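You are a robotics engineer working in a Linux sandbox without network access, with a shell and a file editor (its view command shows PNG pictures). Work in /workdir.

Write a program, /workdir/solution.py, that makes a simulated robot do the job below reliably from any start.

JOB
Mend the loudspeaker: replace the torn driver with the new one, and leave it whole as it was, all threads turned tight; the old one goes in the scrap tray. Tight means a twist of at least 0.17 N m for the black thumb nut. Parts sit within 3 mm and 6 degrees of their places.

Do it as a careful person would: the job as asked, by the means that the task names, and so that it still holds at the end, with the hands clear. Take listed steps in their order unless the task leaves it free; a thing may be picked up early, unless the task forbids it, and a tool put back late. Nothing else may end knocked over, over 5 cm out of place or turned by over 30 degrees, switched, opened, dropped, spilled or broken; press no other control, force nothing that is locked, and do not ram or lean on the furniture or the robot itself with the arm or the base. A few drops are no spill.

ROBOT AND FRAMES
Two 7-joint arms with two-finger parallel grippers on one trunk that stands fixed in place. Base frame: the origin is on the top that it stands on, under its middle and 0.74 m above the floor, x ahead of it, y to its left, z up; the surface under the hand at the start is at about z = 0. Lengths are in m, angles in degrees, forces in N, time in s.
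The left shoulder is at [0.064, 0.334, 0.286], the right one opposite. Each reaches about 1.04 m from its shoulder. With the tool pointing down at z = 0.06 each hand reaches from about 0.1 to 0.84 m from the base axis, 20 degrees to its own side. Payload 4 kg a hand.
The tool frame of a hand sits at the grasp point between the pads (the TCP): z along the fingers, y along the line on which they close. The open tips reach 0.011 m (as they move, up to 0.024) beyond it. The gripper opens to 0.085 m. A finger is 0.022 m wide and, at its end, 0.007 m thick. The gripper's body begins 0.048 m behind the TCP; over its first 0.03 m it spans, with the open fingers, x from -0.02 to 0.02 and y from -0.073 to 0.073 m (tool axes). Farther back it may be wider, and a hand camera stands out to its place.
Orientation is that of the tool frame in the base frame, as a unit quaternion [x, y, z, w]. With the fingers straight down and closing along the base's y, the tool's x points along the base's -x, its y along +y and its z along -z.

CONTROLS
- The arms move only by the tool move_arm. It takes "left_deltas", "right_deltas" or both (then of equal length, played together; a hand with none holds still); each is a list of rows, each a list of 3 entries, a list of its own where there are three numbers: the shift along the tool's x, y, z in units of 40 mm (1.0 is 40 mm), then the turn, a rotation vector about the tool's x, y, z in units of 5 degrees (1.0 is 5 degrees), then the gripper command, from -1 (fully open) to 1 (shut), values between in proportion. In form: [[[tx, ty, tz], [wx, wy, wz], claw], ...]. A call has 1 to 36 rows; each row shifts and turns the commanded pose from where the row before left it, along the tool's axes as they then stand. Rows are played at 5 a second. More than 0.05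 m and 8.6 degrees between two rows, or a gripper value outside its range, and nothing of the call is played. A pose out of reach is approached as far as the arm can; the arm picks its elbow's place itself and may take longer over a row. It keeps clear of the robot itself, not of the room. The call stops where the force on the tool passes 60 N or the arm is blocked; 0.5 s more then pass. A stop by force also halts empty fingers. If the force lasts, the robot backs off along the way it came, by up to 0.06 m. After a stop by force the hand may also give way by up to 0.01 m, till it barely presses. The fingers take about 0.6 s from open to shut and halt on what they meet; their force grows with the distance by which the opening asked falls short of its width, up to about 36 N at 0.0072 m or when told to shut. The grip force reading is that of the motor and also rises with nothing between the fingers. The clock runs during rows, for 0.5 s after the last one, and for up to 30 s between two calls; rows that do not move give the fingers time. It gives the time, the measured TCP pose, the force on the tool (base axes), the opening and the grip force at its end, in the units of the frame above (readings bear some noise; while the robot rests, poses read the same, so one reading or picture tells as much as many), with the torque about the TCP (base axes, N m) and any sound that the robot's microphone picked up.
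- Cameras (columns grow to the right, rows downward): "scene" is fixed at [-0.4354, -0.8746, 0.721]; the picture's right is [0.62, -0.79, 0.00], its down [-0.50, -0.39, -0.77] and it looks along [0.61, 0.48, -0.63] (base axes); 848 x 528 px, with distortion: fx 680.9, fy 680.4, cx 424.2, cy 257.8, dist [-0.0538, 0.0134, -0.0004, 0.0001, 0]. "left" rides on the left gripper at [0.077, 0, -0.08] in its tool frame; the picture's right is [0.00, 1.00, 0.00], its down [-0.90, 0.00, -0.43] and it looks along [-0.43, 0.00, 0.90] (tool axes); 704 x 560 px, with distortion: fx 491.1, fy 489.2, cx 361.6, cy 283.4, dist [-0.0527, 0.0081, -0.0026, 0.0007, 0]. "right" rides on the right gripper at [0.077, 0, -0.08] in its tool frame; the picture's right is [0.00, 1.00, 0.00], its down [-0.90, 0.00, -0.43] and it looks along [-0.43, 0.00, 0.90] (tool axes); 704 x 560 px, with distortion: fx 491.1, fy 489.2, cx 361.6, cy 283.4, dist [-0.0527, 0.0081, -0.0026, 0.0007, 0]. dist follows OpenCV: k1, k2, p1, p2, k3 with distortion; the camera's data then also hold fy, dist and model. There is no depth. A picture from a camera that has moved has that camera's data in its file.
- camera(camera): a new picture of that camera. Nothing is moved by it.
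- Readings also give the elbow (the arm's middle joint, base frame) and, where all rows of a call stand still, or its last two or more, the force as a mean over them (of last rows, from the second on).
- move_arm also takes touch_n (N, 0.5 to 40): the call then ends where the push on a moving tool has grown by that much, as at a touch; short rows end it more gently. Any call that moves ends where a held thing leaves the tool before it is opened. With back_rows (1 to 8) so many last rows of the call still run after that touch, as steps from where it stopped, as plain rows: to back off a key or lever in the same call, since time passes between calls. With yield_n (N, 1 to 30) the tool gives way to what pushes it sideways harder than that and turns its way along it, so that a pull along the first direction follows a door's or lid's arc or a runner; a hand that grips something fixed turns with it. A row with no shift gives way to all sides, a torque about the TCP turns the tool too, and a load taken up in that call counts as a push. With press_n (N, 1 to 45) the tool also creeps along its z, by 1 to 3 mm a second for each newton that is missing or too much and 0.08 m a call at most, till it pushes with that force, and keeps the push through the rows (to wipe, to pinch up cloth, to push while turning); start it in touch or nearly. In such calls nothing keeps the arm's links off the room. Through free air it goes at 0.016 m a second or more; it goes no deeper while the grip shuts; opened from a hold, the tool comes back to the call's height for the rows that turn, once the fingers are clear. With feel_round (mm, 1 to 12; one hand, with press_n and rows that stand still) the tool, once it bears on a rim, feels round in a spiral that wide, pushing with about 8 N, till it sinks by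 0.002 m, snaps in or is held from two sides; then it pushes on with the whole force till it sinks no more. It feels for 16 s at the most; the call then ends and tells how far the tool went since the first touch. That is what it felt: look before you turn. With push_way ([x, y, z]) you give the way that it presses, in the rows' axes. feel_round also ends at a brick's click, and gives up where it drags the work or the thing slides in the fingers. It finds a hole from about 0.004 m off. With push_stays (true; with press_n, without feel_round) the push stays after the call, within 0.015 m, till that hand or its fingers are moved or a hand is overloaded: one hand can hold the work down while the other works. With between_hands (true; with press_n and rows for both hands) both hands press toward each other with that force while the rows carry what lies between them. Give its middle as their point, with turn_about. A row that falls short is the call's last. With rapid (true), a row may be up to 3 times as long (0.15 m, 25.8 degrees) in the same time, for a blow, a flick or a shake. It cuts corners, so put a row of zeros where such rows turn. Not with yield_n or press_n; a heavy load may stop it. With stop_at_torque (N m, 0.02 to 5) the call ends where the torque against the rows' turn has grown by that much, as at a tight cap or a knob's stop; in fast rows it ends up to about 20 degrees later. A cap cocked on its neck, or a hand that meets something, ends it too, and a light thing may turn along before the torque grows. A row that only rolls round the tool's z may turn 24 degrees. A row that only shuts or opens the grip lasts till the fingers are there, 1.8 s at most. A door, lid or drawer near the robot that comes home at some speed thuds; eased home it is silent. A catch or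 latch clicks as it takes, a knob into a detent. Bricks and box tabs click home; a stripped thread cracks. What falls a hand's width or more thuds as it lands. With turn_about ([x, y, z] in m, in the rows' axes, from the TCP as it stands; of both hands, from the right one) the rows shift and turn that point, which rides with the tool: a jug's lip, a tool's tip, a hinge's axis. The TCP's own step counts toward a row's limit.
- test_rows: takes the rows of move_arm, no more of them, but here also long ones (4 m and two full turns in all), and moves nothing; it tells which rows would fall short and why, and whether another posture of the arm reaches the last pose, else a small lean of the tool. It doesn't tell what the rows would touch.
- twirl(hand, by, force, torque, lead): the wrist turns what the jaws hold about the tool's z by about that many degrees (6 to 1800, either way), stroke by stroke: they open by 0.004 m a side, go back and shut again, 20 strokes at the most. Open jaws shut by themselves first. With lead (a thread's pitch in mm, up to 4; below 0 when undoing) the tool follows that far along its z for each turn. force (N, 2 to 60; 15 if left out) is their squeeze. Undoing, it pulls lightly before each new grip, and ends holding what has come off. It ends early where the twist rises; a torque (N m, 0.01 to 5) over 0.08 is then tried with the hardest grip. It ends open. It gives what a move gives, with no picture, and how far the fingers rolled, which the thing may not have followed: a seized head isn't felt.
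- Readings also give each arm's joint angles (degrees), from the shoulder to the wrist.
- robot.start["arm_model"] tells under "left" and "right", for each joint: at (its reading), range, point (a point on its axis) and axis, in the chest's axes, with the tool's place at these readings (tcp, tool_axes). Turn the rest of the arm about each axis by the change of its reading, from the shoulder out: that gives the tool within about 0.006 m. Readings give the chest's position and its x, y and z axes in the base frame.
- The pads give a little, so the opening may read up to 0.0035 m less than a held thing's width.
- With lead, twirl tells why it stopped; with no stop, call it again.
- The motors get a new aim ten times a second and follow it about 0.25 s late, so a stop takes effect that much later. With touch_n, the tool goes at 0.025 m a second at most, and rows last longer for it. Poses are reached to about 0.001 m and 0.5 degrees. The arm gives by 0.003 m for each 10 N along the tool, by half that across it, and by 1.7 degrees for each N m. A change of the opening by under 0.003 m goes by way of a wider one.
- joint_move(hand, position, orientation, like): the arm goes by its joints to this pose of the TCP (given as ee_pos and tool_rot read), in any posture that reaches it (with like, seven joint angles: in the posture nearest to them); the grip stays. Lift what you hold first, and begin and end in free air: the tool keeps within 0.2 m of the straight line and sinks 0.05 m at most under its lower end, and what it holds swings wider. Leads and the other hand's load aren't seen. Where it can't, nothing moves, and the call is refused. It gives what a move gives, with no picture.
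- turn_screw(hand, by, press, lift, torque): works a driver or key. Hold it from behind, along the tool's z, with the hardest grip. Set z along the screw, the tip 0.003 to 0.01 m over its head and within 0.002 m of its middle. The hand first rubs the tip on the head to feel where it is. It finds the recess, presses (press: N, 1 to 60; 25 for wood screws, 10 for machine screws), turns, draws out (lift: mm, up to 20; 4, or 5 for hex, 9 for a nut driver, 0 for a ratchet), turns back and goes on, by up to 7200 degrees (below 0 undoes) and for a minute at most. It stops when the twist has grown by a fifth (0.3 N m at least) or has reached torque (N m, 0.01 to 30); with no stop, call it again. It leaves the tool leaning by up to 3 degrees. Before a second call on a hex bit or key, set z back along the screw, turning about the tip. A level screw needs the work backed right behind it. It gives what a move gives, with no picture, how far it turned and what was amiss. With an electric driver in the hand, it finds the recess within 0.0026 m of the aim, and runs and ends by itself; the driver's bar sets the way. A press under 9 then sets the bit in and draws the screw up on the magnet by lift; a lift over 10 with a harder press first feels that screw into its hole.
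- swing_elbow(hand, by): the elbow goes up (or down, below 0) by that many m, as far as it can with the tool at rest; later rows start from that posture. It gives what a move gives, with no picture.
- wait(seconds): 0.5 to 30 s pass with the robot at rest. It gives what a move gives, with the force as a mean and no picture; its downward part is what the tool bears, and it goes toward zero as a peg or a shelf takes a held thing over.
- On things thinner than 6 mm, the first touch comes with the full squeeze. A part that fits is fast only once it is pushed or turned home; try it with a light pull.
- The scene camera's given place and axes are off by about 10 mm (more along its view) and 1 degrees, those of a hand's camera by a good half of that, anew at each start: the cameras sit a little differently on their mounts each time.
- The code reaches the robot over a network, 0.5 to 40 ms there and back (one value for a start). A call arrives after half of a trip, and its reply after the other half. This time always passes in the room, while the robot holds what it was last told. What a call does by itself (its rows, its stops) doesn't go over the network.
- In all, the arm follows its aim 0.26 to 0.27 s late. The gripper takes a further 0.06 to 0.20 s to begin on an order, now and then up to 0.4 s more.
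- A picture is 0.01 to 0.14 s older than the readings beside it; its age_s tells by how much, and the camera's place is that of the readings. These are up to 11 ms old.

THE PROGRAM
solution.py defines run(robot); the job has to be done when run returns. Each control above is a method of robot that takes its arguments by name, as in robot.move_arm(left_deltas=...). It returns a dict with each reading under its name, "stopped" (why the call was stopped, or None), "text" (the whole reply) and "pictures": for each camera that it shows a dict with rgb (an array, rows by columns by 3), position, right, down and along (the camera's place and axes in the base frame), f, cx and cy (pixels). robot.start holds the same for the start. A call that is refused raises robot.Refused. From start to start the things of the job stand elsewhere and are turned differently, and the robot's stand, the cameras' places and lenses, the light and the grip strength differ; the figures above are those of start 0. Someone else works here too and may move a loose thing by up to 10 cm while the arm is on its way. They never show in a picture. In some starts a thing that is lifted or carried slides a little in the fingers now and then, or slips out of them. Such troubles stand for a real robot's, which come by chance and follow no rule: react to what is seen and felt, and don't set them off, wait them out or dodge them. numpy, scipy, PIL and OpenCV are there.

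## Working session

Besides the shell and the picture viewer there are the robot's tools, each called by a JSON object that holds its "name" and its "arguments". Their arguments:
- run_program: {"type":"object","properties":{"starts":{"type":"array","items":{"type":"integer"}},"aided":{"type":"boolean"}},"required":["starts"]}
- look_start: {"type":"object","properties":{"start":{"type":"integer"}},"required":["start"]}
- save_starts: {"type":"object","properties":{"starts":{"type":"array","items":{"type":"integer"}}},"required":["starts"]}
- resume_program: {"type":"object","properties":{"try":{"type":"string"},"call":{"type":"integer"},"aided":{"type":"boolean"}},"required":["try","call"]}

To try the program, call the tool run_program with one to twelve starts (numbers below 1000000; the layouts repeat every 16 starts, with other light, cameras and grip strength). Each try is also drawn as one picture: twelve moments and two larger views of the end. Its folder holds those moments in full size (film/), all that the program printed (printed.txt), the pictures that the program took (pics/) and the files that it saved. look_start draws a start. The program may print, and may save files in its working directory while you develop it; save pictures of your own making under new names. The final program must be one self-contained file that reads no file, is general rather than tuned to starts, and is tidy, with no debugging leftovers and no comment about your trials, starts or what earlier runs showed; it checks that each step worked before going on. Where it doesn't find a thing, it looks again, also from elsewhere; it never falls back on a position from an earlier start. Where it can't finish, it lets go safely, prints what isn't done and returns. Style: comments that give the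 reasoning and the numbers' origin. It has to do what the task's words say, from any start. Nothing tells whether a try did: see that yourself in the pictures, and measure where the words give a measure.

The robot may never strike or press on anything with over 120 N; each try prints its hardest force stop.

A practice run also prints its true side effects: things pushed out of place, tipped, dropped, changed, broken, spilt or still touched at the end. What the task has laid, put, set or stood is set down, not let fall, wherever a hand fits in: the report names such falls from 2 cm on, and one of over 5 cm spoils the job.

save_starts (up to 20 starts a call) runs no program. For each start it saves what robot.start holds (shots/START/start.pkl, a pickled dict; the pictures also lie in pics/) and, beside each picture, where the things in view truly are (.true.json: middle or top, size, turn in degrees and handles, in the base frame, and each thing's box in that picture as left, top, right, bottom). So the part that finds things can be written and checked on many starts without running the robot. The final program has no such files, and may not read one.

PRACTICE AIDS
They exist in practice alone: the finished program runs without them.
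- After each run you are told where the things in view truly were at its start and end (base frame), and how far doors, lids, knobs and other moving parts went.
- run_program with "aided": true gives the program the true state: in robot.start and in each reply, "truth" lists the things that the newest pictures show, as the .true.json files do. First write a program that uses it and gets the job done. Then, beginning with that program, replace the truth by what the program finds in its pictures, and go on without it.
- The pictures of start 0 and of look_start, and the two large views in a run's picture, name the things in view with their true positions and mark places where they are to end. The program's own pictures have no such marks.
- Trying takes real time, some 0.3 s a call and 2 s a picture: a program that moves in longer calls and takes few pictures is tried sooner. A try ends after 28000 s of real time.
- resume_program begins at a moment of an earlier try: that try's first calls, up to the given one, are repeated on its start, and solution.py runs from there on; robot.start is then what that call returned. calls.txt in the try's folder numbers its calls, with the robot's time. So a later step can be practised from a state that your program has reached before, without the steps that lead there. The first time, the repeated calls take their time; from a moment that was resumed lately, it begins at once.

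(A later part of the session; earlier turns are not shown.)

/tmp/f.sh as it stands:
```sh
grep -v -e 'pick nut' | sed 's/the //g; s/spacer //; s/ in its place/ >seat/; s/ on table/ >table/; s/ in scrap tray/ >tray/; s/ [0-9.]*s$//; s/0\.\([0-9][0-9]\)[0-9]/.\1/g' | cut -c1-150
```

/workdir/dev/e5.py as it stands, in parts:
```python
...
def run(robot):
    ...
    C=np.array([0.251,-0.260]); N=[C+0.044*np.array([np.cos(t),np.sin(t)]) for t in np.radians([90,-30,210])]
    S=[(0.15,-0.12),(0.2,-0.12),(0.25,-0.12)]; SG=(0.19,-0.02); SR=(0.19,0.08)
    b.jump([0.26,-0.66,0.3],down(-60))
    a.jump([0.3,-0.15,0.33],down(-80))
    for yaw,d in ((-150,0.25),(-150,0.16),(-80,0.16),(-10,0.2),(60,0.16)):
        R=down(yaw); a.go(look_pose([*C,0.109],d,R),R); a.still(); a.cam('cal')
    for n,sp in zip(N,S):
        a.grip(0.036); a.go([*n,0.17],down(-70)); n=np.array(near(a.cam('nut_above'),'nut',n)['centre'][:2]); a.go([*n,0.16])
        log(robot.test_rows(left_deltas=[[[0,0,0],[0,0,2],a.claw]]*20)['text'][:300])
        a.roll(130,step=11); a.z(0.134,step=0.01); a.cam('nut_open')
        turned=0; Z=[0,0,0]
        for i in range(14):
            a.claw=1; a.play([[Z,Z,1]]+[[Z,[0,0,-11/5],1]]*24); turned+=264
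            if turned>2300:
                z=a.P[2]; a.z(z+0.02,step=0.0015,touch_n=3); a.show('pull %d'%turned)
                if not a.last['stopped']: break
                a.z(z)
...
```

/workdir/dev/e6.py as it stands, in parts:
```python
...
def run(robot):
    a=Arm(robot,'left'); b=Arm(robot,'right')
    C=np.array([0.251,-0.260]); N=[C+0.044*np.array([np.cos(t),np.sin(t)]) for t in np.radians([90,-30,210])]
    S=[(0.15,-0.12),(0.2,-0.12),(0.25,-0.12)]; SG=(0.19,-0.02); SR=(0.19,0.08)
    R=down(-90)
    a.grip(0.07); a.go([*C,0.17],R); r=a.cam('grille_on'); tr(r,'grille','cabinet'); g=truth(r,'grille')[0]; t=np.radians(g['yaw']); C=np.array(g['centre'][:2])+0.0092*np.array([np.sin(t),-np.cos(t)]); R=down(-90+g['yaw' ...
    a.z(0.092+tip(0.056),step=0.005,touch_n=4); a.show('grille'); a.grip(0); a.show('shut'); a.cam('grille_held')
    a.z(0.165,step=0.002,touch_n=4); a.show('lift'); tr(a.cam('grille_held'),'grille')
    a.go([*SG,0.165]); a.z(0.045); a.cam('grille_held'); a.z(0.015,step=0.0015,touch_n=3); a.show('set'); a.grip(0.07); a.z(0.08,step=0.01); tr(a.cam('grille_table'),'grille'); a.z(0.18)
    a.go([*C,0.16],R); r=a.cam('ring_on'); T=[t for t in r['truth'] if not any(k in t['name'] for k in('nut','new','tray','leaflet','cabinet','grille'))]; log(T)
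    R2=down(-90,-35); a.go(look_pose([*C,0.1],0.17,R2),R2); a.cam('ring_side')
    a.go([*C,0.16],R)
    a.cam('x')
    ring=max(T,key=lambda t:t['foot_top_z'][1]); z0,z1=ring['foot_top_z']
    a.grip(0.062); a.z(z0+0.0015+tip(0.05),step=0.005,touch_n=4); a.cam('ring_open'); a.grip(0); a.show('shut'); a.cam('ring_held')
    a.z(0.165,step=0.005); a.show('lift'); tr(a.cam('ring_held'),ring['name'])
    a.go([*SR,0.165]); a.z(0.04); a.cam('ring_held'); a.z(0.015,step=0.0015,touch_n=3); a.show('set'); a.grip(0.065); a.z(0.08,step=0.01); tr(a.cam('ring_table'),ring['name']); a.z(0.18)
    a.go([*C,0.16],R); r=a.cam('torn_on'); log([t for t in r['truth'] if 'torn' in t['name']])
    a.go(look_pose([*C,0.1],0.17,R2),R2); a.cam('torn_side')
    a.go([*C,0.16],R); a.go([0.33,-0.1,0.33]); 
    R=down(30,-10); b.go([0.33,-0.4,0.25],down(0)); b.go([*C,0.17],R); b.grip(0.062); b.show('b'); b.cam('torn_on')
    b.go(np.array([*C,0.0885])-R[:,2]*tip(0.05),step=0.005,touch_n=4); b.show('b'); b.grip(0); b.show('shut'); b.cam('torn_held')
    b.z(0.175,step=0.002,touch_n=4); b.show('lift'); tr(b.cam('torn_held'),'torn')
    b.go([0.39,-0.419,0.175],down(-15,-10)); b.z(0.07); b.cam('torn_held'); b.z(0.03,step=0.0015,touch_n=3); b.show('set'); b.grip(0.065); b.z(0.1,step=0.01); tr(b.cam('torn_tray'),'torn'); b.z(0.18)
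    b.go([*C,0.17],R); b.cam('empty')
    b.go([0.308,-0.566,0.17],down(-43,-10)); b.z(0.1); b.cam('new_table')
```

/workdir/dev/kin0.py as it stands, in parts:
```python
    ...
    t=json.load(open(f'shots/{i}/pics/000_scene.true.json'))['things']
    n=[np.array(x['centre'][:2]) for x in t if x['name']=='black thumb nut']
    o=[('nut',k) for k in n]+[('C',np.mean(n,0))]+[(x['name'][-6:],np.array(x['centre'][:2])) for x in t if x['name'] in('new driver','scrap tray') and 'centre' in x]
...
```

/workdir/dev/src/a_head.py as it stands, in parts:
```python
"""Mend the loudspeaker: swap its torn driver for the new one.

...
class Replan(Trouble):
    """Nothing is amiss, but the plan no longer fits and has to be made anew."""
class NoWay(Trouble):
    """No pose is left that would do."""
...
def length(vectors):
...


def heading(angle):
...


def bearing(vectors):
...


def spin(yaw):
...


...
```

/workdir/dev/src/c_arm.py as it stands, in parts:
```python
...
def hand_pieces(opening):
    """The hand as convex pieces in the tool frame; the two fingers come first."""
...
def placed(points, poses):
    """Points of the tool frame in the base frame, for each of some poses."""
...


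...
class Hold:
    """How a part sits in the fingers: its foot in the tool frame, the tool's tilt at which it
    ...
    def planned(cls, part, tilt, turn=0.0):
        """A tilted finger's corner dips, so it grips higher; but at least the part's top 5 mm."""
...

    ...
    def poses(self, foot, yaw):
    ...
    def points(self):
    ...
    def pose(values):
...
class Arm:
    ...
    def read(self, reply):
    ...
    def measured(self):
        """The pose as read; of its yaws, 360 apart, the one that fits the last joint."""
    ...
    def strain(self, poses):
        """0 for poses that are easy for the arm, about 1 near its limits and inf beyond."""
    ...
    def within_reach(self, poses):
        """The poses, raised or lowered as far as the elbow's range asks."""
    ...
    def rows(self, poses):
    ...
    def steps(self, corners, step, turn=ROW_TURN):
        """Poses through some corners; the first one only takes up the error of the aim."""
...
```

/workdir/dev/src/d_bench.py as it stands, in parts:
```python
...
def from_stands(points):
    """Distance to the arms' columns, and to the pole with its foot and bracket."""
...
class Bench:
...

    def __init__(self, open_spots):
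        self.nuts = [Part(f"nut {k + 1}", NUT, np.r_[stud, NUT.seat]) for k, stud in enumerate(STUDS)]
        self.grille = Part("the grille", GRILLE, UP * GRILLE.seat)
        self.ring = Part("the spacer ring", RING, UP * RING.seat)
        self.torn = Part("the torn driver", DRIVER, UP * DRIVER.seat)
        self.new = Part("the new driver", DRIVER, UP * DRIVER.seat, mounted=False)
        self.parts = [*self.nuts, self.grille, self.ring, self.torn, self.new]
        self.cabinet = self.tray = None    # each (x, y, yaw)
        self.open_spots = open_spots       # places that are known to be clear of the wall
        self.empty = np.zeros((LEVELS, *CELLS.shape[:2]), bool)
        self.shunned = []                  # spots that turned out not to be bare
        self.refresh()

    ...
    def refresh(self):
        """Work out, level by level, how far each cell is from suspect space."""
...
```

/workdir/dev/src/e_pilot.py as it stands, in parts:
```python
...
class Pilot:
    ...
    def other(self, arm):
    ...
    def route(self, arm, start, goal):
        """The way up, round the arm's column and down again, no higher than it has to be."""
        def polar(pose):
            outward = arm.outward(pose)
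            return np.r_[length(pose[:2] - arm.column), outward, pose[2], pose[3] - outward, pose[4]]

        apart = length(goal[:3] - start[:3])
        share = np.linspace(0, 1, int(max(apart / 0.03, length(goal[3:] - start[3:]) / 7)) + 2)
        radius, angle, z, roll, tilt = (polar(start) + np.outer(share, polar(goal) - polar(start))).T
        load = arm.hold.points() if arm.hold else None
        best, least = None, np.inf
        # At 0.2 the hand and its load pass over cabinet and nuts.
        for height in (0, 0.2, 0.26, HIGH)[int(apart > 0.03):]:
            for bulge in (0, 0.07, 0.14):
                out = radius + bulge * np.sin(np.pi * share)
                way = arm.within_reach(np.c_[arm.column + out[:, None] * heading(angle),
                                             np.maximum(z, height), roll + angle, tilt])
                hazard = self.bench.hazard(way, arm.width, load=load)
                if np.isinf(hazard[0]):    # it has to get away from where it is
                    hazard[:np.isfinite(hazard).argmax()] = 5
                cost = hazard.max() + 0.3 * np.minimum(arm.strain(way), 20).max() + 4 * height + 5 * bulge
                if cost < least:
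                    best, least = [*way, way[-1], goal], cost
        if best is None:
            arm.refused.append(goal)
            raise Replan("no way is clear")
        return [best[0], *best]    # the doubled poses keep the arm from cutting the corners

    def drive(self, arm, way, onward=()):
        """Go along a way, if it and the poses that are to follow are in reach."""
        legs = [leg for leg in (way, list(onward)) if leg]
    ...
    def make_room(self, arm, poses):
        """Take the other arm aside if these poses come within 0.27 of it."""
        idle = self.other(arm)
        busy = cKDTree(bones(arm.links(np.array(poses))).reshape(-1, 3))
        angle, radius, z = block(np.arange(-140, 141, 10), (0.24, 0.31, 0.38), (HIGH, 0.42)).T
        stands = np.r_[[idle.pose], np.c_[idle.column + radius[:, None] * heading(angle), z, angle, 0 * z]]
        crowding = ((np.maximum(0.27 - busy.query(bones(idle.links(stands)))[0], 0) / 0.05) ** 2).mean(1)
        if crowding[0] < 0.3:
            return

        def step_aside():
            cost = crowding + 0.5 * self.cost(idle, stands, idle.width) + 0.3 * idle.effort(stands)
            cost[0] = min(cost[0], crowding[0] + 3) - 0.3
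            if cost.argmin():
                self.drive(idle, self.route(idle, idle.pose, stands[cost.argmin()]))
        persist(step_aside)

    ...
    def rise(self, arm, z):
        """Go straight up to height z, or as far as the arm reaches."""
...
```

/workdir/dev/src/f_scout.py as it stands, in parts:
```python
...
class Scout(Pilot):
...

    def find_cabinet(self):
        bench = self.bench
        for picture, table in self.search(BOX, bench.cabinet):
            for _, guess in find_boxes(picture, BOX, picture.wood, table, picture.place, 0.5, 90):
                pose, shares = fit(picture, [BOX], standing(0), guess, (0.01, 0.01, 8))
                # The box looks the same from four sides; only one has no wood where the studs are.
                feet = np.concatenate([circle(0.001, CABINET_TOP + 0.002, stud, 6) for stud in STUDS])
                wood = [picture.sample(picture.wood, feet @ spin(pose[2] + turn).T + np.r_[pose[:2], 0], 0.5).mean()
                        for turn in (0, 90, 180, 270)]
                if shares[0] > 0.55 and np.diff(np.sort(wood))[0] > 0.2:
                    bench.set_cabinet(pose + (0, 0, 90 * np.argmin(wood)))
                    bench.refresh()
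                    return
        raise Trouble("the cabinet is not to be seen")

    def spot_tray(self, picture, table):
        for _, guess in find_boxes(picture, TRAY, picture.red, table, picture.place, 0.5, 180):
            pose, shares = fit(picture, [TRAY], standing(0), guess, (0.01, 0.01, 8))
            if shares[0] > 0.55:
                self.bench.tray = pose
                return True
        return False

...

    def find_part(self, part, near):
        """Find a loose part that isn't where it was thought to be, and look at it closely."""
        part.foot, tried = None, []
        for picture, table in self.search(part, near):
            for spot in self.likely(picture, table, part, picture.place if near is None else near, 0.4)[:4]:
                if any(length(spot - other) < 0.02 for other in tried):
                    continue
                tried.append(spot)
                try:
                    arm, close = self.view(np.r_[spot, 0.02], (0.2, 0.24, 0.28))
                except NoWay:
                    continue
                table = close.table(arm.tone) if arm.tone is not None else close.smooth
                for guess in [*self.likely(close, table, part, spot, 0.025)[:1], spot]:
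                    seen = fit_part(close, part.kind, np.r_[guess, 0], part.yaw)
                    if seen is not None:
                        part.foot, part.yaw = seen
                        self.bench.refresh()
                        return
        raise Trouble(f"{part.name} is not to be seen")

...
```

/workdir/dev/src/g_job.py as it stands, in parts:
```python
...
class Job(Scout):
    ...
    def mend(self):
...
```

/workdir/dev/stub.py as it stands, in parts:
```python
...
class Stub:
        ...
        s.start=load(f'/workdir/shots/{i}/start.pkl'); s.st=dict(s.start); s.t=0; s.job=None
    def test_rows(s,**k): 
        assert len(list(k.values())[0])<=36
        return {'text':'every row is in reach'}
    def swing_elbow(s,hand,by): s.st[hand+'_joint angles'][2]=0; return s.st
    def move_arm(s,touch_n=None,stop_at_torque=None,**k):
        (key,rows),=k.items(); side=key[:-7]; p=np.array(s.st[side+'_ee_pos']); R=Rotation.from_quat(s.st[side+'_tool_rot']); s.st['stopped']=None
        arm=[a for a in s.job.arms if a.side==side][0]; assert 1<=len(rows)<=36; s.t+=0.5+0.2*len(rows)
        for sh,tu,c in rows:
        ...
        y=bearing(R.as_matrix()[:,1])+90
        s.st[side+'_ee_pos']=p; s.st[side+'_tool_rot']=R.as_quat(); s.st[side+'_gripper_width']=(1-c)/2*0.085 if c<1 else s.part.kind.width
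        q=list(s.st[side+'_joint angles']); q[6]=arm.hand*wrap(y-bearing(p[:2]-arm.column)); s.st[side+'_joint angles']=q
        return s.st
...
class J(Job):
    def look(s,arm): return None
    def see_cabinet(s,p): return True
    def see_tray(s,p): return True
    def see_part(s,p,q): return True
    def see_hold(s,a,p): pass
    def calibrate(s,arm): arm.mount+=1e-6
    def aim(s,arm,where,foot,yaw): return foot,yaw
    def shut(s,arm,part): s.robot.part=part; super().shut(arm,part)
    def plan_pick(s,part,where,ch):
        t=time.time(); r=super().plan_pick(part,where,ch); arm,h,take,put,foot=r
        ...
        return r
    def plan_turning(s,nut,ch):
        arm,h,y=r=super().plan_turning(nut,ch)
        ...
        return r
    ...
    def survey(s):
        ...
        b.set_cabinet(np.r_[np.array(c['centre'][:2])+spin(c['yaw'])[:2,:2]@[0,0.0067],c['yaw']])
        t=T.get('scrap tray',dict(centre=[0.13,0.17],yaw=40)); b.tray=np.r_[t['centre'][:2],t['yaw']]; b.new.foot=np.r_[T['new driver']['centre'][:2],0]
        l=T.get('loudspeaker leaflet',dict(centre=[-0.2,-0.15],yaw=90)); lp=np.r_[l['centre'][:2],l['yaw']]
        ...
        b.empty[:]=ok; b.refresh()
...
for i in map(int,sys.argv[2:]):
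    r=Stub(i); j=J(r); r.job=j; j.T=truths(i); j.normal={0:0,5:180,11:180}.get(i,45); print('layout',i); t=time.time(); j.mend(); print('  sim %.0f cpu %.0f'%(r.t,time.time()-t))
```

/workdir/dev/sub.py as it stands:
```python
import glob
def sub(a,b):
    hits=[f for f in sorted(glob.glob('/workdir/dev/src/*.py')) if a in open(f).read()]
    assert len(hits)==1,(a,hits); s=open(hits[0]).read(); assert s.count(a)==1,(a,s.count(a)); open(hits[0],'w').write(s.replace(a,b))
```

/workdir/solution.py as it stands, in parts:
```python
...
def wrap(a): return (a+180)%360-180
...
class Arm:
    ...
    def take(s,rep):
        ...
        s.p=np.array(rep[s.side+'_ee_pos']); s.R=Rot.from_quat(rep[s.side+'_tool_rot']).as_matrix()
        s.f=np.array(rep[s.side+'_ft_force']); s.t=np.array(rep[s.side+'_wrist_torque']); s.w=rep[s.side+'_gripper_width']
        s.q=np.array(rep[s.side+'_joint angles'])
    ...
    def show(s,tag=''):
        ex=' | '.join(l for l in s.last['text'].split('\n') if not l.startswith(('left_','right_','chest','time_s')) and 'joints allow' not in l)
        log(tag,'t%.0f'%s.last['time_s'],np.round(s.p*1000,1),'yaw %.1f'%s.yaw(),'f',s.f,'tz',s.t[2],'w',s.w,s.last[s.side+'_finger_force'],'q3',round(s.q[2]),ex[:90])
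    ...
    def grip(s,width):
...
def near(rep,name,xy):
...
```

```bash
cd /workdir && python3 - <<'E'
exec(open('/workdir/dev/sub.py').read())
s=open('/workdir/dev/src/e_pilot.py').read()
a=s.index('        apart = length(goal[:3] - start[:3])'); b=s.index('        if best is None:')
sub(s[a:b],'''        apart = length(goal[:3] - start[:3])
        share = np.linspace(0, 1, int(max(apart / 0.025, length(goal[3:] - start[3:]) / 6)) + 2)[:, None]
        # The hand turns in the middle of the way, since there may be little room at its ends.
        late = np.clip(1.5 * share - 0.25, 0, 1)
        radius, angle, z, roll, tilt = (polar(start) + np.c_[share, share, share, late, late]
                                        * (polar(goal) - polar(start))).T
        swell = np.minimum(1.3 * np.sin(np.pi * share[:, 0]), 1)
        load = arm.hold.points() if arm.hold else None
        best, least = None, np.inf
        # At 0.2 the hand and its load pass over cabinet and nuts.
        for height in (0, 0.2, 0.26, HIGH)[int(apart > 0.03):]:
            for bulge in (0, 0.06, -0.06, 0.12, -0.12, 0.2, -0.2):
                detour, out = 4 * height + 5 * abs(bulge), radius + bulge * swell
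                if detour >= least or out.min() < min(radius.min(), 0.15):
                    continue
                way = arm.within_reach(np.c_[arm.column + out[:, None] * heading(angle),
                                             np.maximum(z, height), roll + angle, tilt])
                hazard = self.bench.hazard(way, arm.width, load=load)
                if np.isinf(hazard[0]):    # it has to get away from where it is
                    hazard[:np.isfinite(hazard).argmax()] = 5
                cost = hazard + 0.3 * np.minimum(arm.strain(way), 20)
                if detour + (cost.max() + cost.mean()) / 2 < least:
                    best, least = [*way, way[-1], goal], detour + (cost.max() + cost.mean()) / 2
''')
sub("np.arange(-140, 141, 10), (0.24","np.arange(-120, 121, 10), (0.24")
E
cat > dev/src/z_dev.py <<'E'


# ================================================================ dev wrapper
import pickle, time, traceback, os, json, glob, builtins
np.set_printoptions(precision=3, suppress=True, linewidth=200)
LOG = open('log.txt', 'w')
ST = dict(t=0, calls=0, pics=0, truth=[], cpu=time.process_time())
def log(*a): builtins.print('%6.1f' % ST['t'], *a, file=LOG, flush=True)
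def print(*a): log('PRINT', *a); builtins.print('%.0f' % ST['t'], *a)
def P(p): return '(%.1f %.1f %.1f y%.1f t%.1f)' % (*(p[:3] * 1000), *p[3:])
def mm(v): return None if v is None else np.round(np.array(v) * 1000, 1)
class Spy:
    def __init__(s, robot): s.r = robot; s.start = robot.start; s.Refused = robot.Refused
    def __getattr__(s, name):
        def call(**k):
            ST['calls'] += 1
            try: rep = getattr(s.r, name)(**k)
            except s.Refused as e: log('REFUSED', name, e); raise
            ST['t'] = rep.get('time_s', ST['t'])
            if name == 'camera':
                ST['pics'] += 1; ST['truth'] = rep.get('truth', [])
            snd = [v for kk, v in rep.items() if ('sound' in kk or 'heard' in kk) and v]
            if snd: log('SOUND', snd)
            if name == 'test_rows' and 'every row' not in rep['text']: log('   test:', rep['text'][-400:].replace('\n', ' | '))
            if name == 'swing_elbow': log('   swing', k['hand'], np.round(rep[k['hand'] + '_joint angles']))
            if name == 'move_arm':
                side = 'left' if 'left_deltas' in k else 'right'
                if rep['stopped'] and 'asked' not in rep['stopped']: log('   STOP', rep['stopped'], rep[side + '_ee_pos'], rep[side + '_ft_force'], rep[side + '_gripper_width'])
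                ex = [l for l in rep['text'].split('\n') if not l.startswith(('left_', 'right_', 'chest', 'time_s', 'stopped')) and 'joints allow' not in l and l.strip()]
                if ex: log('   text', ex)
                if length(np.array(rep[side + '_ft_force'])) > 9: log('   FORCE', rep[side + '_ft_force'], rep[side + '_ee_pos'])
            return rep
        return call
NAMES = {'nut': 'black thumb nut', 'grille': 'round grille', 'ring': 'red spacer ring', 'torn': 'torn driver', 'new': 'new driver'}
def true_of(name, near):
    key = next((v for k, v in NAMES.items() if k in name), name)
    c = [t for t in ST['truth'] if key in t['name'] and 'centre' in t]
    if not c or near is None: return None
    t = min(c, key=lambda t: length(np.array(t['centre'][:2]) - near[:2]))
    ft = np.r_[t['centre'][:2], t['foot_top_z'][0]]
    if 'grille' in key: ft[:2] -= spin(t['yaw'])[:2, :2] @ [0, 0.0092]
    if 'cabinet' in key: ft[:2] += spin(t['yaw'])[:2, :2] @ [0, 0.0067]
    return ft, t['yaw'], t['tilt']
def err(name, foot, yaw=None):
    t = true_of(name, foot)
    return '' if t is None else ' | err %s yaw %s tilt %s' % (mm(foot - t[0]), t[1] if yaw is None else '%.1f' % wrap(yaw - t[1]), t[2])
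def spy(cls, name, text):
    old = getattr(cls, name)
    def new(s, *a, **k):
        r = old(s, *a, **k)
        try:
            t = text(s, r, *a, **k)
            if t is not None: log(' ', name, t)
        except Exception: log('LOGFAIL', name, traceback.format_exc())
        return r
    setattr(cls, name, new)
def keep(s, pic, arm):
    pickle.dump(dict(pic={**pic.data, 'rgb': cv2.imencode('.png', pic.data['rgb'])[1]}, hidden=np.packbits(pic.hidden), mount=arm.mount, p=arm.place, R=arm.axes, w=arm.width, tone=arm.tone, truth=ST['truth'],
                     hold=arm.hold and (arm.hold.foot, arm.hold.tilt, arm.hold.turn)), open('cam_%06.1f.pkl' % ST['t'], 'wb'))
_fit = fit
def fit(*a, **k):
    r = _fit(*a, **k); ST['shares'] = np.round(r[1], 2); return r
_init = Replan.__init__
Replan.__init__ = lambda s, *a: (log('   replan:', *a), _init(s, *a))[1]
NoWay.__init__ = lambda s, *a: (log('   noway:', *a), _init(s, *a))[1]
spy(Scout, 'look', keep)
spy(Scout, 'hints', lambda s, r, thing: [mm(x) for x in r])
spy(Pilot, 'drive', lambda s, r, arm, way, onward=(): f"{arm.side} {P(way[-1])} top {max(w[2] for w in way):.2f} q3 {arm.joints[2]:.0f} off {mm(arm.place - way[-1][:3])}")
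spy(Scout, 'see_cabinet', lambda s, r, p: f"{r} {ST['shares']} {mm(s.bench.cabinet[:2])} {s.bench.cabinet[2]:.2f}" + err('cabinet', np.r_[s.bench.cabinet[:2], 0], s.bench.cabinet[2]))
spy(Scout, 'find_cabinet', lambda s, r: f"{ST['shares']} {s.bench.cabinet} tone {s.busy.tone:.3f}" + err('cabinet', np.r_[s.bench.cabinet[:2], 0], s.bench.cabinet[2]))
spy(Scout, 'see_tray', lambda s, r, p: f"{r} {ST['shares']} {s.bench.tray}" + err('scrap tray', np.r_[s.bench.tray[:2], 0], s.bench.tray[2]))
spy(Scout, 'spot_tray', lambda s, r, p, t: f"{ST['shares']} {s.bench.tray}" + err('scrap tray', np.r_[s.bench.tray[:2], 0], s.bench.tray[2]) if r else None)
spy(Scout, 'see_part', lambda s, r, p, part: f"{part.name} {r} {ST['shares']} {mm(part.foot)}" + err(part.name, part.foot, part.yaw if part.kind is GRILLE else None))
spy(Scout, 'find_part', lambda s, r, part, near: f"{part.name} {ST['shares']} {mm(part.foot)}" + err(part.name, part.foot))
spy(Scout, 'likely', lambda s, r, p, t, part, *a: f"{part.name} {[mm(x) for x in r]}" if r else None)
spy(Scout, 'see_hold', lambda s, r, arm, p: f"{arm.hold.part.name} {ST['shares']} foot-plan {mm(arm.hold.foot - Hold.planned(arm.hold.part, arm.pose[4]).foot)} dtilt {arm.hold.tilt - arm.pose[4]:.1f} w {arm.width}" + err(arm.hold.part.name, arm.place + arm.axes @ arm.hold.foot))
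spy(Scout, 'calibrate', lambda s, r, arm: f"{arm.side} {mm(arm.mount[:3])} {np.degrees(arm.mount[3:])} n {ST.get('n')} rms {ST.get('rms'):.2f}")
_ls = least_squares
def least_squares(*a, **k):
    r = _ls(*a, **k); ST['rms'] = r.fun.std(); ST['n'] = len(r.fun) // 2; return r
spy(Arm, 'creep', lambda s, r, z, *a: f"{r} to {z*1000:.1f} at {P(s.measured())} f {s.force}")
spy(Job, 'plan_pick', lambda s, r, part, where, ch: f"{part.name} {where} {r[0].side} {P(r[2])} {P(r[3])}")
spy(Job, 'plan_turning', lambda s, r, nut, ch: f"{nut.name} {r[0].side} tilt {r[1].tilt} {r[2][0]:.0f}..{r[2][-1]:.0f}")
spy(Job, 'stroke', lambda s, r, arm, hold, *a, **k: f"{r} {hold.part.undone:.0f} off {mm(arm.place - arm.pose[:3])} f {arm.force} q3 {arm.joints[2]:.0f} w {arm.width}" if r or DEV.get('strokes') else None)
def save(job, k):
    b = job.bench
    pickle.dump(dict(k=k, calls=ST['calls'], bench={n: getattr(b, n) for n in ('cabinet', 'tray', 'shunned', 'open_spots')}, empty=np.packbits(b.empty),
                     parts=[(p.mounted, p.foot, p.yaw, p.undone) for p in b.parts], arms=[(a.mount, a.tone, a.opening) for a in job.arms], busy=job.busy and job.busy.side,
                     where=[a.place for a in job.arms]), open('state_%02d.pkl' % k, 'wb'))
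def restore(job, d):
    b = job.bench; b.__dict__.update(d['bench']); b.empty = np.unpackbits(d['empty'])[:b.empty.size].reshape(b.empty.shape) > 0
    for p, v in zip(b.parts, d['parts']): p.mounted, p.foot, p.yaw, p.undone = v
    for a, v in zip(job.arms, d['arms']): a.mount, a.tone, a.opening = v
    job.busy = next((a for a in job.arms if a.side == d['busy']), None); b.refresh()
def run(robot):
    job = Job(Spy(robot)); steps = job.steps(); first = 0; ST['t'] = robot.start['time_s']
    if DEV.get('state'):
        ds = [pickle.load(open(f, 'rb')) for f in glob.glob(DEV['state'])]
        d = min(ds, key=lambda d: sum(length(a.place - w) for a, w in zip(job.arms, d['where']))); restore(job, d); first = d['k']
    def wrapped(k, name, step):
        def go():
            log('STEP', k, name, 'calls', ST['calls'], 'cpu %.0f' % (time.process_time() - ST['cpu'])); save(job, k)
            step()
        return name, go
    chosen = [wrapped(k, *s) for k, s in enumerate(steps) if k >= first and k in DEV.get('steps', range(99))]
    job.steps = lambda: chosen + ([('probe', lambda: probe(job))] if DEV.get('probe') else [])
    try: job.mend()
    except Exception: log(traceback.format_exc()); builtins.print(traceback.format_exc()[-600:])
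    save(job, 99); log('END calls', ST['calls'], 'pics', ST['pics'], 'cpu %.0f' % (time.process_time() - ST['cpu']))
E
cat > dev/build.sh <<'E'
#!/bin/sh
# build.sh 'DEV=dict(...)' [extra file]
cd /workdir; cat dev/src/[a-z]_*.py $2 > solution.py; echo "$1" >> solution.py; python3 -m py_compile solution.py
E
chmod +x dev/build.sh
cat > dev/p1.py <<'E'
def probe(job):
    b=job.bench
    nut=min(b.nuts,key=lambda n:min(length(n.foot[:2]-a.column) for a in job.arms))
    arm=max(job.arms,key=lambda a:length(nut.foot[:2]-a.column)); idle=job.other(arm)
    R=length(nut.foot[:2]-idle.column); log('nearest nut R %.3f L %.3f'%(R,length(nut.foot[:2]-arm.column)))
    out=bearing(nut.foot[:2]-arm.column)
    job.make_room(arm,Hold.planned(nut,0).poses(nut.foot,[out]))
    if not arm.mount.any(): job.calibrate(arm)
    if R>0.14: return
    job.rise(arm,0.2); arm.grip(0.036); log('idle',P(idle.pose),idle.joints,'towards column',bearing(idle.column-nut.foot[:2]))
    for tilt in (0,8,-8):
        hold=Hold.planned(nut,tilt); s=''; m=''
        yaws=out+np.arange(-160,161,16); poses=hold.poses(nut.foot,yaws)
        for p in poses:
            mid=arm.pose.copy(); mid[3:]=p[3:]
            rep=job.robot.r.test_rows(**{arm.side+'_deltas':arm.rows([(arm.pose+mid)/2,mid,(mid+p)/2,p])})
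            s+='.' if 'every row' in rep['text'] else 'X'
            if s[-1]=='X': why=rep['text'][-300:]
        gap=from_stands(placed(np.concatenate(hand_pieces(0.036)),poses)).min(1)
        log('tilt',tilt,'from %.0f'%yaws[0],s,np.round(gap*1000).astype(int).tolist(), why if 'X' in s else '')
E
dev/build.sh 'DEV=dict(steps=[0],probe=1)' dev/p1.py; python3 dev/stub.py 0 5 6 | sh /tmp/f.sh
```

```text
layout 5
   turn nut 1 right tilt 0 -76..116 3.0
        parked [ 0.2  -0.02]
   turn nut 2 right tilt 0 20..212 1.2
        parked [ 0.2  -0.12]
   turn nut 3 right tilt 0 36..228 1.6
        parked [-0.06  0.18]
   pick grille >table left (.15 .15 .11 y-75 t-12) (.08 -.16 .02 y-0 t-12) 1.4 1.0
   pick ring >table left (.15 .15 .11 y-70 t-12) (-.16 .17 .02 y-160 t-12) 1.3 1.1
   pick torn driver >tray right (.15 .15 .10 y105 t12) (.22 .41 .05 y100 t12) 1.7 1.1
   pick new driver >seat right (.01 .11 .05 y120 t-12) (.15 .15 .10 y-70 t-12) 3.4 2.2
   pick ring >seat left (-.16 .17 .02 y-160 t-12) (.15 .15 .11 y-70 t-12) 1.1 1.3
   pick grille >seat left (.08 -.16 .02 y5 t-12) (.15 .15 .11 y-70 t-12) 1.0 1.4
The loudspeaker is mended.
  sim 1439 cpu 14
layout 6
   turn nut 1 left tilt 0 -160..32 1.0
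        parked [ 0.18 -0.12]
   turn nut 2 left tilt 0 -95..81 4.9
        parked [ 0.1  -0.16]
   turn nut 3 left tilt 0 -124..68 2.3
        parked [ 0.02 -0.14]
   pick grille >table left (.21 -.27 .11 y-140 t18) (.53 -.29 .02 y-80 t18) 1.7 0.8
   pick ring >table left (.21 -.27 .11 y-115 t12) (.25 -.41 .02 y-80 t12) 1.5 1.7
   pick torn driver >tray left (.21 -.27 .11 y-120 t18) (.38 -.37 .05 y-100 t18) 2.0 0.5
   pick new driver >seat left (.23 -.49 .04 y-105 t30) (.22 -.27 .10 y-140 t30) 1.5 2.7
   pick ring >seat right (.26 -.41 .02 y20 t-18) (.22 -.27 .11 y20 t-18) 1.4 1.6
   pick grille >seat right (.54 -.29 .02 y90 t-12) (.21 -.27 .11 y30 t-12) 0.8 2.3
The loudspeaker is mended.
  sim 1371 cpu 10
```

{"name": "run_program", "arguments": {"starts": [1,11,4,14], "aided": true}}

```text
start 1: the program ran to its end; ended at 162 s after 153 calls; force stops 0; side effects: none; picture: runs/013_start1/film.png
truly, at the start (base frame, m): loudspeaker cabinet middle [0.156, -0.2, 0.051], turned -98.0 degrees; new driver middle [0.291, -0.581, 0.019], turned -74.0 degrees; round grille middle [0.172, -0.202, 0.097], turned -98.0 degrees; black thumb nut middle [0.206, -0.207, 0.104], turned -98.0 degrees; black thumb nut middle [0.136, -0.235, 0.104], turned -98.0 degrees; black thumb nut middle [0.147, -0.16, 0.104], turned -98.0 degrees; scrap tray top [0.423, -0.513, 0.004], turned 22.0 degrees; loudspeaker leaflet middle [0.518, -0.136, 0.133], turned -53.0 degrees; scrap tray middle [0.423, -0.513, 0.013], turned 22.0 degrees
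truly, at the end (base frame, m): loudspeaker cabinet middle [0.156, -0.2, 0.051], turned -98.0 degrees; new driver middle [0.291, -0.581, 0.019], turned -74.0 degrees; round grille middle [0.172, -0.202, 0.097], turned -98.0 degrees; black thumb nut middle [0.206, -0.207, 0.104], turned -98.0 degrees; black thumb nut middle [0.136, -0.235, 0.104], turned -98.0 degrees; black thumb nut middle [0.147, -0.16, 0.104], turned -98.0 degrees; scrap tray top [0.423, -0.513, 0.004], turned 22.0 degrees; scrap tray middle [0.423, -0.513, 0.013], turned 22.0 degrees; loudspeaker leaflet middle [0.518, -0.136, 0.133], turned -53.0 degrees
160 The loudspeaker is mended.

start 11: the program ran to its end; ended at 200 s after 169 calls; force stops 0; side effects: none; picture: runs/013_start11/film.png
truly, at the start (base frame, m): loudspeaker cabinet middle [0.096, -0.167, 0.051], turned 144.0 degrees; new driver middle [0.168, 0.041, 0.019], turned 89.0 degrees; round grille middle [0.087, -0.18, 0.097], turned 144.0 degrees; black thumb nut middle [0.066, -0.208, 0.104], turned 144.0 degrees; black thumb nut middle [0.074, -0.132, 0.104], turned 144.0 degrees; black thumb nut middle [0.136, -0.177, 0.104], turned 144.0 degrees; scrap tray top [0.126, 0.169, 0.004], turned 37.0 degrees; red end stop middle [0.22, -0.62, 0.007], turned 90.0 degrees; red end stop middle [0.22, -0.68, 0.007], turned 90.0 degrees
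truly, at the end (base frame, m): loudspeaker cabinet middle [0.096, -0.167, 0.051], turned 144.0 degrees; new driver middle [0.168, 0.041, 0.019], turned 89.0 degrees; round grille middle [0.087, -0.18, 0.097], turned 144.0 degrees; black thumb nut middle [0.066, -0.208, 0.104], turned 144.0 degrees; black thumb nut middle [0.074, -0.132, 0.104], turned 144.0 degrees; black thumb nut middle [0.136, -0.177, 0.104], turned 144.0 degrees; scrap tray top [0.126, 0.169, 0.004], turned 37.0 degrees; orange finger middle [0.06, -0.745, 0.037], turned 90.0 degrees; rubber fingertip middle [0.14, -0.75, 0.012], turned 90.0 degrees; wrist camera middle [0.11, -0.65, 0.014], turned 90.0 degrees; camera bracket middle [-0.025, -0.73, 0.045], turned 90.0 degrees; orange finger middle [0.06, -0.815, 0.037], turned 90.0 degrees; silver thumb nut middle [0.22, -0.75, 0.009], turned 90.0 degrees; red end stop middle [0.22, -0.68, 0.007], turned 90.0 degrees; green circuit card middle [-0.024, -0.805, 0.031], turned 90.0 degrees; red end stop middle [0.22, -0.62, 0.007], turned 90.0 degrees
198 The loudspeaker is mended.

start 4: the program ran to its end; ended at 189 s after 108 calls; force stops 0; side effects: none; picture: runs/013_start4/film.png
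truly, at the start (base frame, m): loudspeaker cabinet middle [0.222, -0.246, 0.051], turned -114.0 degrees; new driver middle [0.188, -0.437, 0.019], turned 138.0 degrees; round grille middle [0.236, -0.252, 0.097], turned -114.0 degrees; black thumb nut middle [0.268, -0.266, 0.104], turned -114.0 degrees; black thumb nut middle [0.192, -0.274, 0.104], turned -114.0 degrees; black thumb nut middle [0.223, -0.205, 0.104], turned -114.0 degrees; scrap tray top [0.383, -0.399, 0.004], turned 143.0 degrees; scrap tray middle [0.383, -0.399, 0.013], turned 143.0 degrees; loudspeaker leaflet middle [0.472, -0.185, 0.133], turned -46.0 degrees
truly, at the end (base frame, m): loudspeaker cabinet middle [0.222, -0.246, 0.051], turned -114.0 degrees; new driver middle [0.188, -0.437, 0.019], turned 138.0 degrees; round grille middle [0.236, -0.252, 0.097], turned -114.0 degrees; black thumb nut middle [0.268, -0.266, 0.104], turned -114.0 degrees; black thumb nut middle [0.192, -0.274, 0.104], turned -114.0 degrees; black thumb nut middle [0.223, -0.205, 0.104], turned -114.0 degrees; scrap tray top [0.383, -0.399, 0.004], turned 143.0 degrees; scrap tray middle [0.383, -0.399, 0.013], turned 143.0 degrees; loudspeaker leaflet middle [0.472, -0.185, 0.133], turned -46.0 degrees
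186 The loudspeaker is mended.

start 14: the program ran to its end; ended at 33 s after 18 calls; force stops 0; side effects: none; picture: runs/013_start14/film.png
truly, at the start (base frame, m): loudspeaker cabinet middle [0.251, -0.267, 0.051], turned 0.0 degrees; new driver middle [0.308, -0.566, 0.019], turned 108.0 degrees; round grille middle [0.251, -0.251, 0.097], turned 0.0 degrees; black thumb nut middle [0.251, -0.216, 0.104], turned 0.0 degrees; black thumb nut middle [0.289, -0.282, 0.104], turned 0.0 degrees; black thumb nut middle [0.213, -0.282, 0.104], turned 0.0 degrees; scrap tray top [0.39, -0.419, 0.004], turned -57.0 degrees; loudspeaker leaflet middle [0.499, -0.113, 0.133], turned -60.0 degrees; scrap tray middle [0.39, -0.419, 0.013], turned -57.0 degrees
truly, at the end (base frame, m): loudspeaker cabinet middle [0.251, -0.267, 0.051], turned 0.0 degrees; new driver middle [0.308, -0.566, 0.019], turned 108.0 degrees; round grille middle [0.251, -0.251, 0.097], turned 0.0 degrees; black thumb nut middle [0.251, -0.216, 0.104], turned 0.0 degrees; black thumb nut middle [0.289, -0.282, 0.104], turned 0.0 degrees; black thumb nut middle [0.213, -0.282, 0.104], turned 0.0 degrees; scrap tray top [0.39, -0.419, 0.004], turned -57.0 degrees; loudspeaker leaflet middle [0.499, -0.113, 0.133], turned -60.0 degrees
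23 Trying to find the things: stopped in row 22 (left hand): the arm was blocked (hand on the other arm); the commanded pose is now the measured one
26 Trying to find the things: stopped in row 9 (left hand): the arm was blocked (hand on the other arm); the commanded pose is now the measured one
30 Trying to find the things: stopped in row 9 (left hand): the arm was blocked (hand on the other arm); the commanded pose is now the measured one
33 Trying to find the things: stopped in row 9 (left hand): the arm was blocked (hand on the other arm); the commanded pose is now the measured one
33 Not done: find the things; probe
```

```bash
cd /workdir && for s in 1 14; do echo == $s; cut -c1-260 runs/013_start$s/log.txt; done
```

```text
== 1
   0.0 STEP 0 find the things calls 0 cpu 0
   0.0   hints [array([ 150.5, -204.8])]
   7.3   drive right (213.4 -313.8 421.6 y-60.0 t0.0) top 0.42 q3 26 off [ 0.1 -0.6 -0.6]
   7.3   find_cabinet [0.96] [  0.161  -0.199 261.656] tone -0.009 | err [-1.6  1.6  0. ] yaw -0.3 tilt 0
  12.4   drive right (201.2 -184.8 159.0 y-105.0 t0.0) top 0.42 q3 11 off [-1.1 -1.   1. ]
  16.7   drive right (132.5 -149.8 219.5 y-60.0 t30.0) top 0.22 q3 -8 off [-0.2 -0.1 -0.9]
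  22.8   drive right (147.6 -234.3 163.0 y0.0 t-12.0) top 0.22 q3 25 off [ 0.6  0.1 -1.6]
  27.2   drive right (165.1 -195.3 233.3 y45.0 t0.0) top 0.23 q3 14 off [-0.8  1.6  0.3]
  32.9   drive right (130.8 -221.4 163.0 y105.0 t-12.0) top 0.23 q3 9 off [-1.9 -0.4  0.4]
  39.2   drive right (183.5 -252.7 140.1 y150.0 t30.0) top 0.20 q3 31 off [-1.2  0.4 -0.8]
  42.4   drive right (238.2 -180.3 219.5 y150.0 t30.0) top 0.22 q3 21 off [0.9 0.6 0.5]
  53.0   drive left (351.1 85.7 420.0 y-40.0 t0.0) top 0.42 q3 24 off [ 0.7 -0.2  0.7]
  57.6   drive right (164.7 -156.8 159.0 y210.0 t0.0) top 0.22 q3 -3 off [-0.6 -0.1 -0.3]
  57.6   calibrate right [-0.4 -2.3 -2.3] [ 0.093  0.095 -0.137] n 492 rms 0.37
  61.7   drive right (143.6 -204.0 339.9 y195.0 t12.0) top 0.34 q3 6 off [ 0.8  0.  -0.2]
  61.7   see_cabinet True [0.95] [ 161.5 -201.6] 261.81 | err [-1.1 -0.7  0. ] yaw -0.2 tilt 0
  61.7   spot_tray [1.] [ 0.42  -0.513 22.089]
  66.2   drive right (343.3 -181.6 379.3 y135.0 t12.0) top 0.38 q3 20 off [-0.  -1.1  0.2]
  66.2   see_cabinet True [0.96] [ 161.5 -201.3] 261.99 | err [-1.2 -0.3  0. ] yaw -0.0 tilt 0
  66.2   likely the new driver [array([ 279.5, -584.3])]
  69.7   drive left (243.9 175.7 420.0 y-40.0 t0.0) top 0.42 q3 20 off [ 0.   0.4 -1.3]
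  72.7   drive right (304.1 -69.2 375.2 y135.0 t25.0) top 0.38 q3 15 off [-1.7 -0.7 -0.2]
  72.7   see_cabinet True [0.95] [ 161.7 -201.2] 261.85 | err [-0.9 -0.3  0. ] yaw -0.1 tilt 0
  78.1   drive right (-51.7 -186.5 339.9 y135.0 t12.0) top 0.38 q3 -22 off [0.6 0.4 0.7]
  78.1   see_cabinet True [0.97] [ 162.  -200.2] 261.83 | err [-0.6  0.7  0. ] yaw -0.2 tilt 0
  85.8    swing right [ 16. -16.  27. 106.  -4.  90.  99.]
  85.8   drive right (261.1 -347.5 379.3 y90.0 t12.0) top 0.38 q3 27 off [ 0.8 -0.1 -1.2]
  85.8   see_cabinet True [1.] [ 162.1 -200.5] 261.86 | err [-0.6  0.5  0. ] yaw -0.1 tilt 0
  85.8   likely the new driver [array([ 292.1, -583.5])]
  91.1    swing right [ -6.   2.  52.  82. -14.  96.  86.]
  91.1   drive right (310.2 -566.5 438.5 y30.0 t12.0) top 0.44 q3 52 off [-1.9  0.5 -0.4]
  91.1   likely the new driver [array([ 290.5, -582.3])]
 100.6   drive right (290.5 -531.7 195.1 y-90.0 t25.0) top 0.44 q3 -3 off [ 2.3 -1.8  0.2]
 100.6   likely the new driver [array([ 291.2, -583.3])]
 100.6   find_part the new driver [1. 1.] [ 290.6 -582.1    0. ] | err [-0.4 -1.1  0. ] yaw -74.0 tilt 0
 100.6 nearest nut R 0.121 L 0.570
 106.4   drive right (267.8 -450.0 330.0 y-30.0 t0.0) top 0.33 q3 14 off [-0.7  1.1 -1.1]
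 115.6   drive left (189.6 -233.1 159.0 y75.0 t0.0) top 0.42 q3 28 off [-1.4  3.2 -0.8]
 118.9   drive right (351.1 -574.3 330.0 y-40.0 t0.0) top 0.33 q3 24 off [0.6 0.6 0.2]
 122.3   drive left (110.4 -180.7 233.3 y75.0 t0.0) top 0.23 q3 29 off [-2.4  1.   1.4]
 128.5   drive left (125.6 -165.5 151.0 y-0.0 t15.0) top 0.23 q3 16 off [-0.4  0.7  0.8]
 132.8   drive left (194.5 -155.7 233.3 y-30.0 t0.0) top 0.23 q3 3 off [-1.  -0.1  0.6]
 138.7   drive left (127.1 -164.0 151.0 y-90.0 t15.0) top 0.23 q3 -14 off [ 0.4  0.5 -0.9]
 146.6    swing left [ 51.  50. -18.  55. -16.  83. 104.]
 146.6   drive left (231.6 -238.8 219.5 y-165.0 t30.0) top 0.22 q3 -18 off [ 1.2 -0.7 -0. ]
 150.7   drive left (117.5 -155.5 229.4 y-165.0 t-12.0) top 0.23 q3 -10 off [-0.9  1.   0.9]
 156.6   drive left (204.0 -192.9 159.0 y-225.0 t0.0) top 0.23 q3 -26 off [-0.9 -1.6 -0.5]
 156.6   calibrate left [ 0.   1.4 -5.3] [-0.784  0.123  0.601] n 492 rms 0.33
 160.1 idle (351.1 -574.3 330.0 y-40.0 t0.0) [-20.4  10.   23.8  91.8  -4.   79.3   5.1] towards column -128.26239746011598
 160.1 tilt 0 from -242 ..XXXXXXXXX.XX....... [4, 5, 5, 4, 0, -21, -24, -21, -27, -23, -7, 6, 3, 7, 3, 12, 15, 11, 16, 14, 11] left hand would fall short: row 4 (row 4: the arm would meet the other arm; short by 0.003 m and 0.0 degrees; no clear posture reache
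 160.1 tilt 8 from -242 XX.XXXXXXXXX.XX.XXXXX [-2, 6, 5, 11, 2, -3, -12, -8, -13, -2, -1, 13, 5, 7, -1, 0, 6, -7, -3, -5, -5] left hand would fall short: row 4 (row 4: the arm would meet the other arm; short by 0.016 m and 0.0 degrees; no clear posture reaches
 160.1 tilt -8 from -242 ..XXXXXXXXXXX........ [11, 5, 6, -2, 2, -25, -37, -36, -38, -34, -1, -3, 3, 5, 8, 21, 25, 26, 32, 30, 25] left hand would fall short: row 4 (row 4: the arm would meet the other arm; short by 0.006 m and 0.0 degrees; no clear posture re
 160.1 PRINT The loudspeaker is mended.
 162.1 END calls 90 pics 25 cpu 7
== 14
   0.0 STEP 0 find the things calls 0 cpu 0
   0.0   hints [array([ 241.7, -238.7])]
   6.8   drive right (250.9 -273.0 438.5 y-75.0 t12.0) top 0.44 q3 1 off [-0.1  0.2 -0.5]
  18.1   drive left (243.9 175.7 420.0 y-40.0 t0.0) top 0.42 q3 -7 off [ 0.2  0.9 -1.3]
  22.9    STOP stopped in row 22 (left hand): the arm was blocked (hand on the other arm); the commanded pose is now the measured one [0.196, 0.0942, 0.4383] [0.1, -1.1, 0.6] 0.0851
  22.9    text ['stops so far: 1']
  22.9 PRINT Trying to find the things: stopped in row 22 (left hand): the arm was blocked (hand on the other arm); the commanded pose is now the measured one
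  22.9 STEP 0 find the things calls 9 cpu 2
  22.9   hints [array([ 241.7, -238.7])]
  26.4    STOP stopped in row 9 (left hand): the arm was blocked (hand on the other arm); the commanded pose is now the measured one [0.2189, 0.183, 0.4132] [-2.2, 0.3, 1.1] 0.0851
  26.4    text ['stops so far: 2']
  26.4 PRINT Trying to find the things: stopped in row 9 (left hand): the arm was blocked (hand on the other arm); the commanded pose is now the measured one
  26.4 STEP 0 find the things calls 12 cpu 3
  26.4   hints [array([ 241.7, -238.7])]
  29.8    STOP stopped in row 9 (left hand): the arm was blocked (hand on the other arm); the commanded pose is now the measured one [0.2457, 0.1694, 0.4185] [-0.3, 0.9, 2.6] 0.0851
  29.8    text ['stops so far: 3']
  29.8 PRINT Trying to find the things: stopped in row 9 (left hand): the arm was blocked (hand on the other arm); the commanded pose is now the measured one
  29.8 STEP 0 find the things calls 15 cpu 4
  29.8   hints [array([ 241.7, -238.7])]
  33.0    STOP stopped in row 9 (left hand): the arm was blocked (hand on the other arm); the commanded pose is now the measured one [0.2661, 0.1582, 0.4207] [-0.8, -0.8, 1.6] 0.0851
  33.0    text ['stops so far: 4']
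  33.0 PRINT Trying to find the things: stopped in row 9 (left hand): the arm was blocked (hand on the other arm); the commanded pose is now the measured one
  33.0 PRINT Not done: find the things; probe
  33.0 END calls 18 pics 5 cpu 5
```

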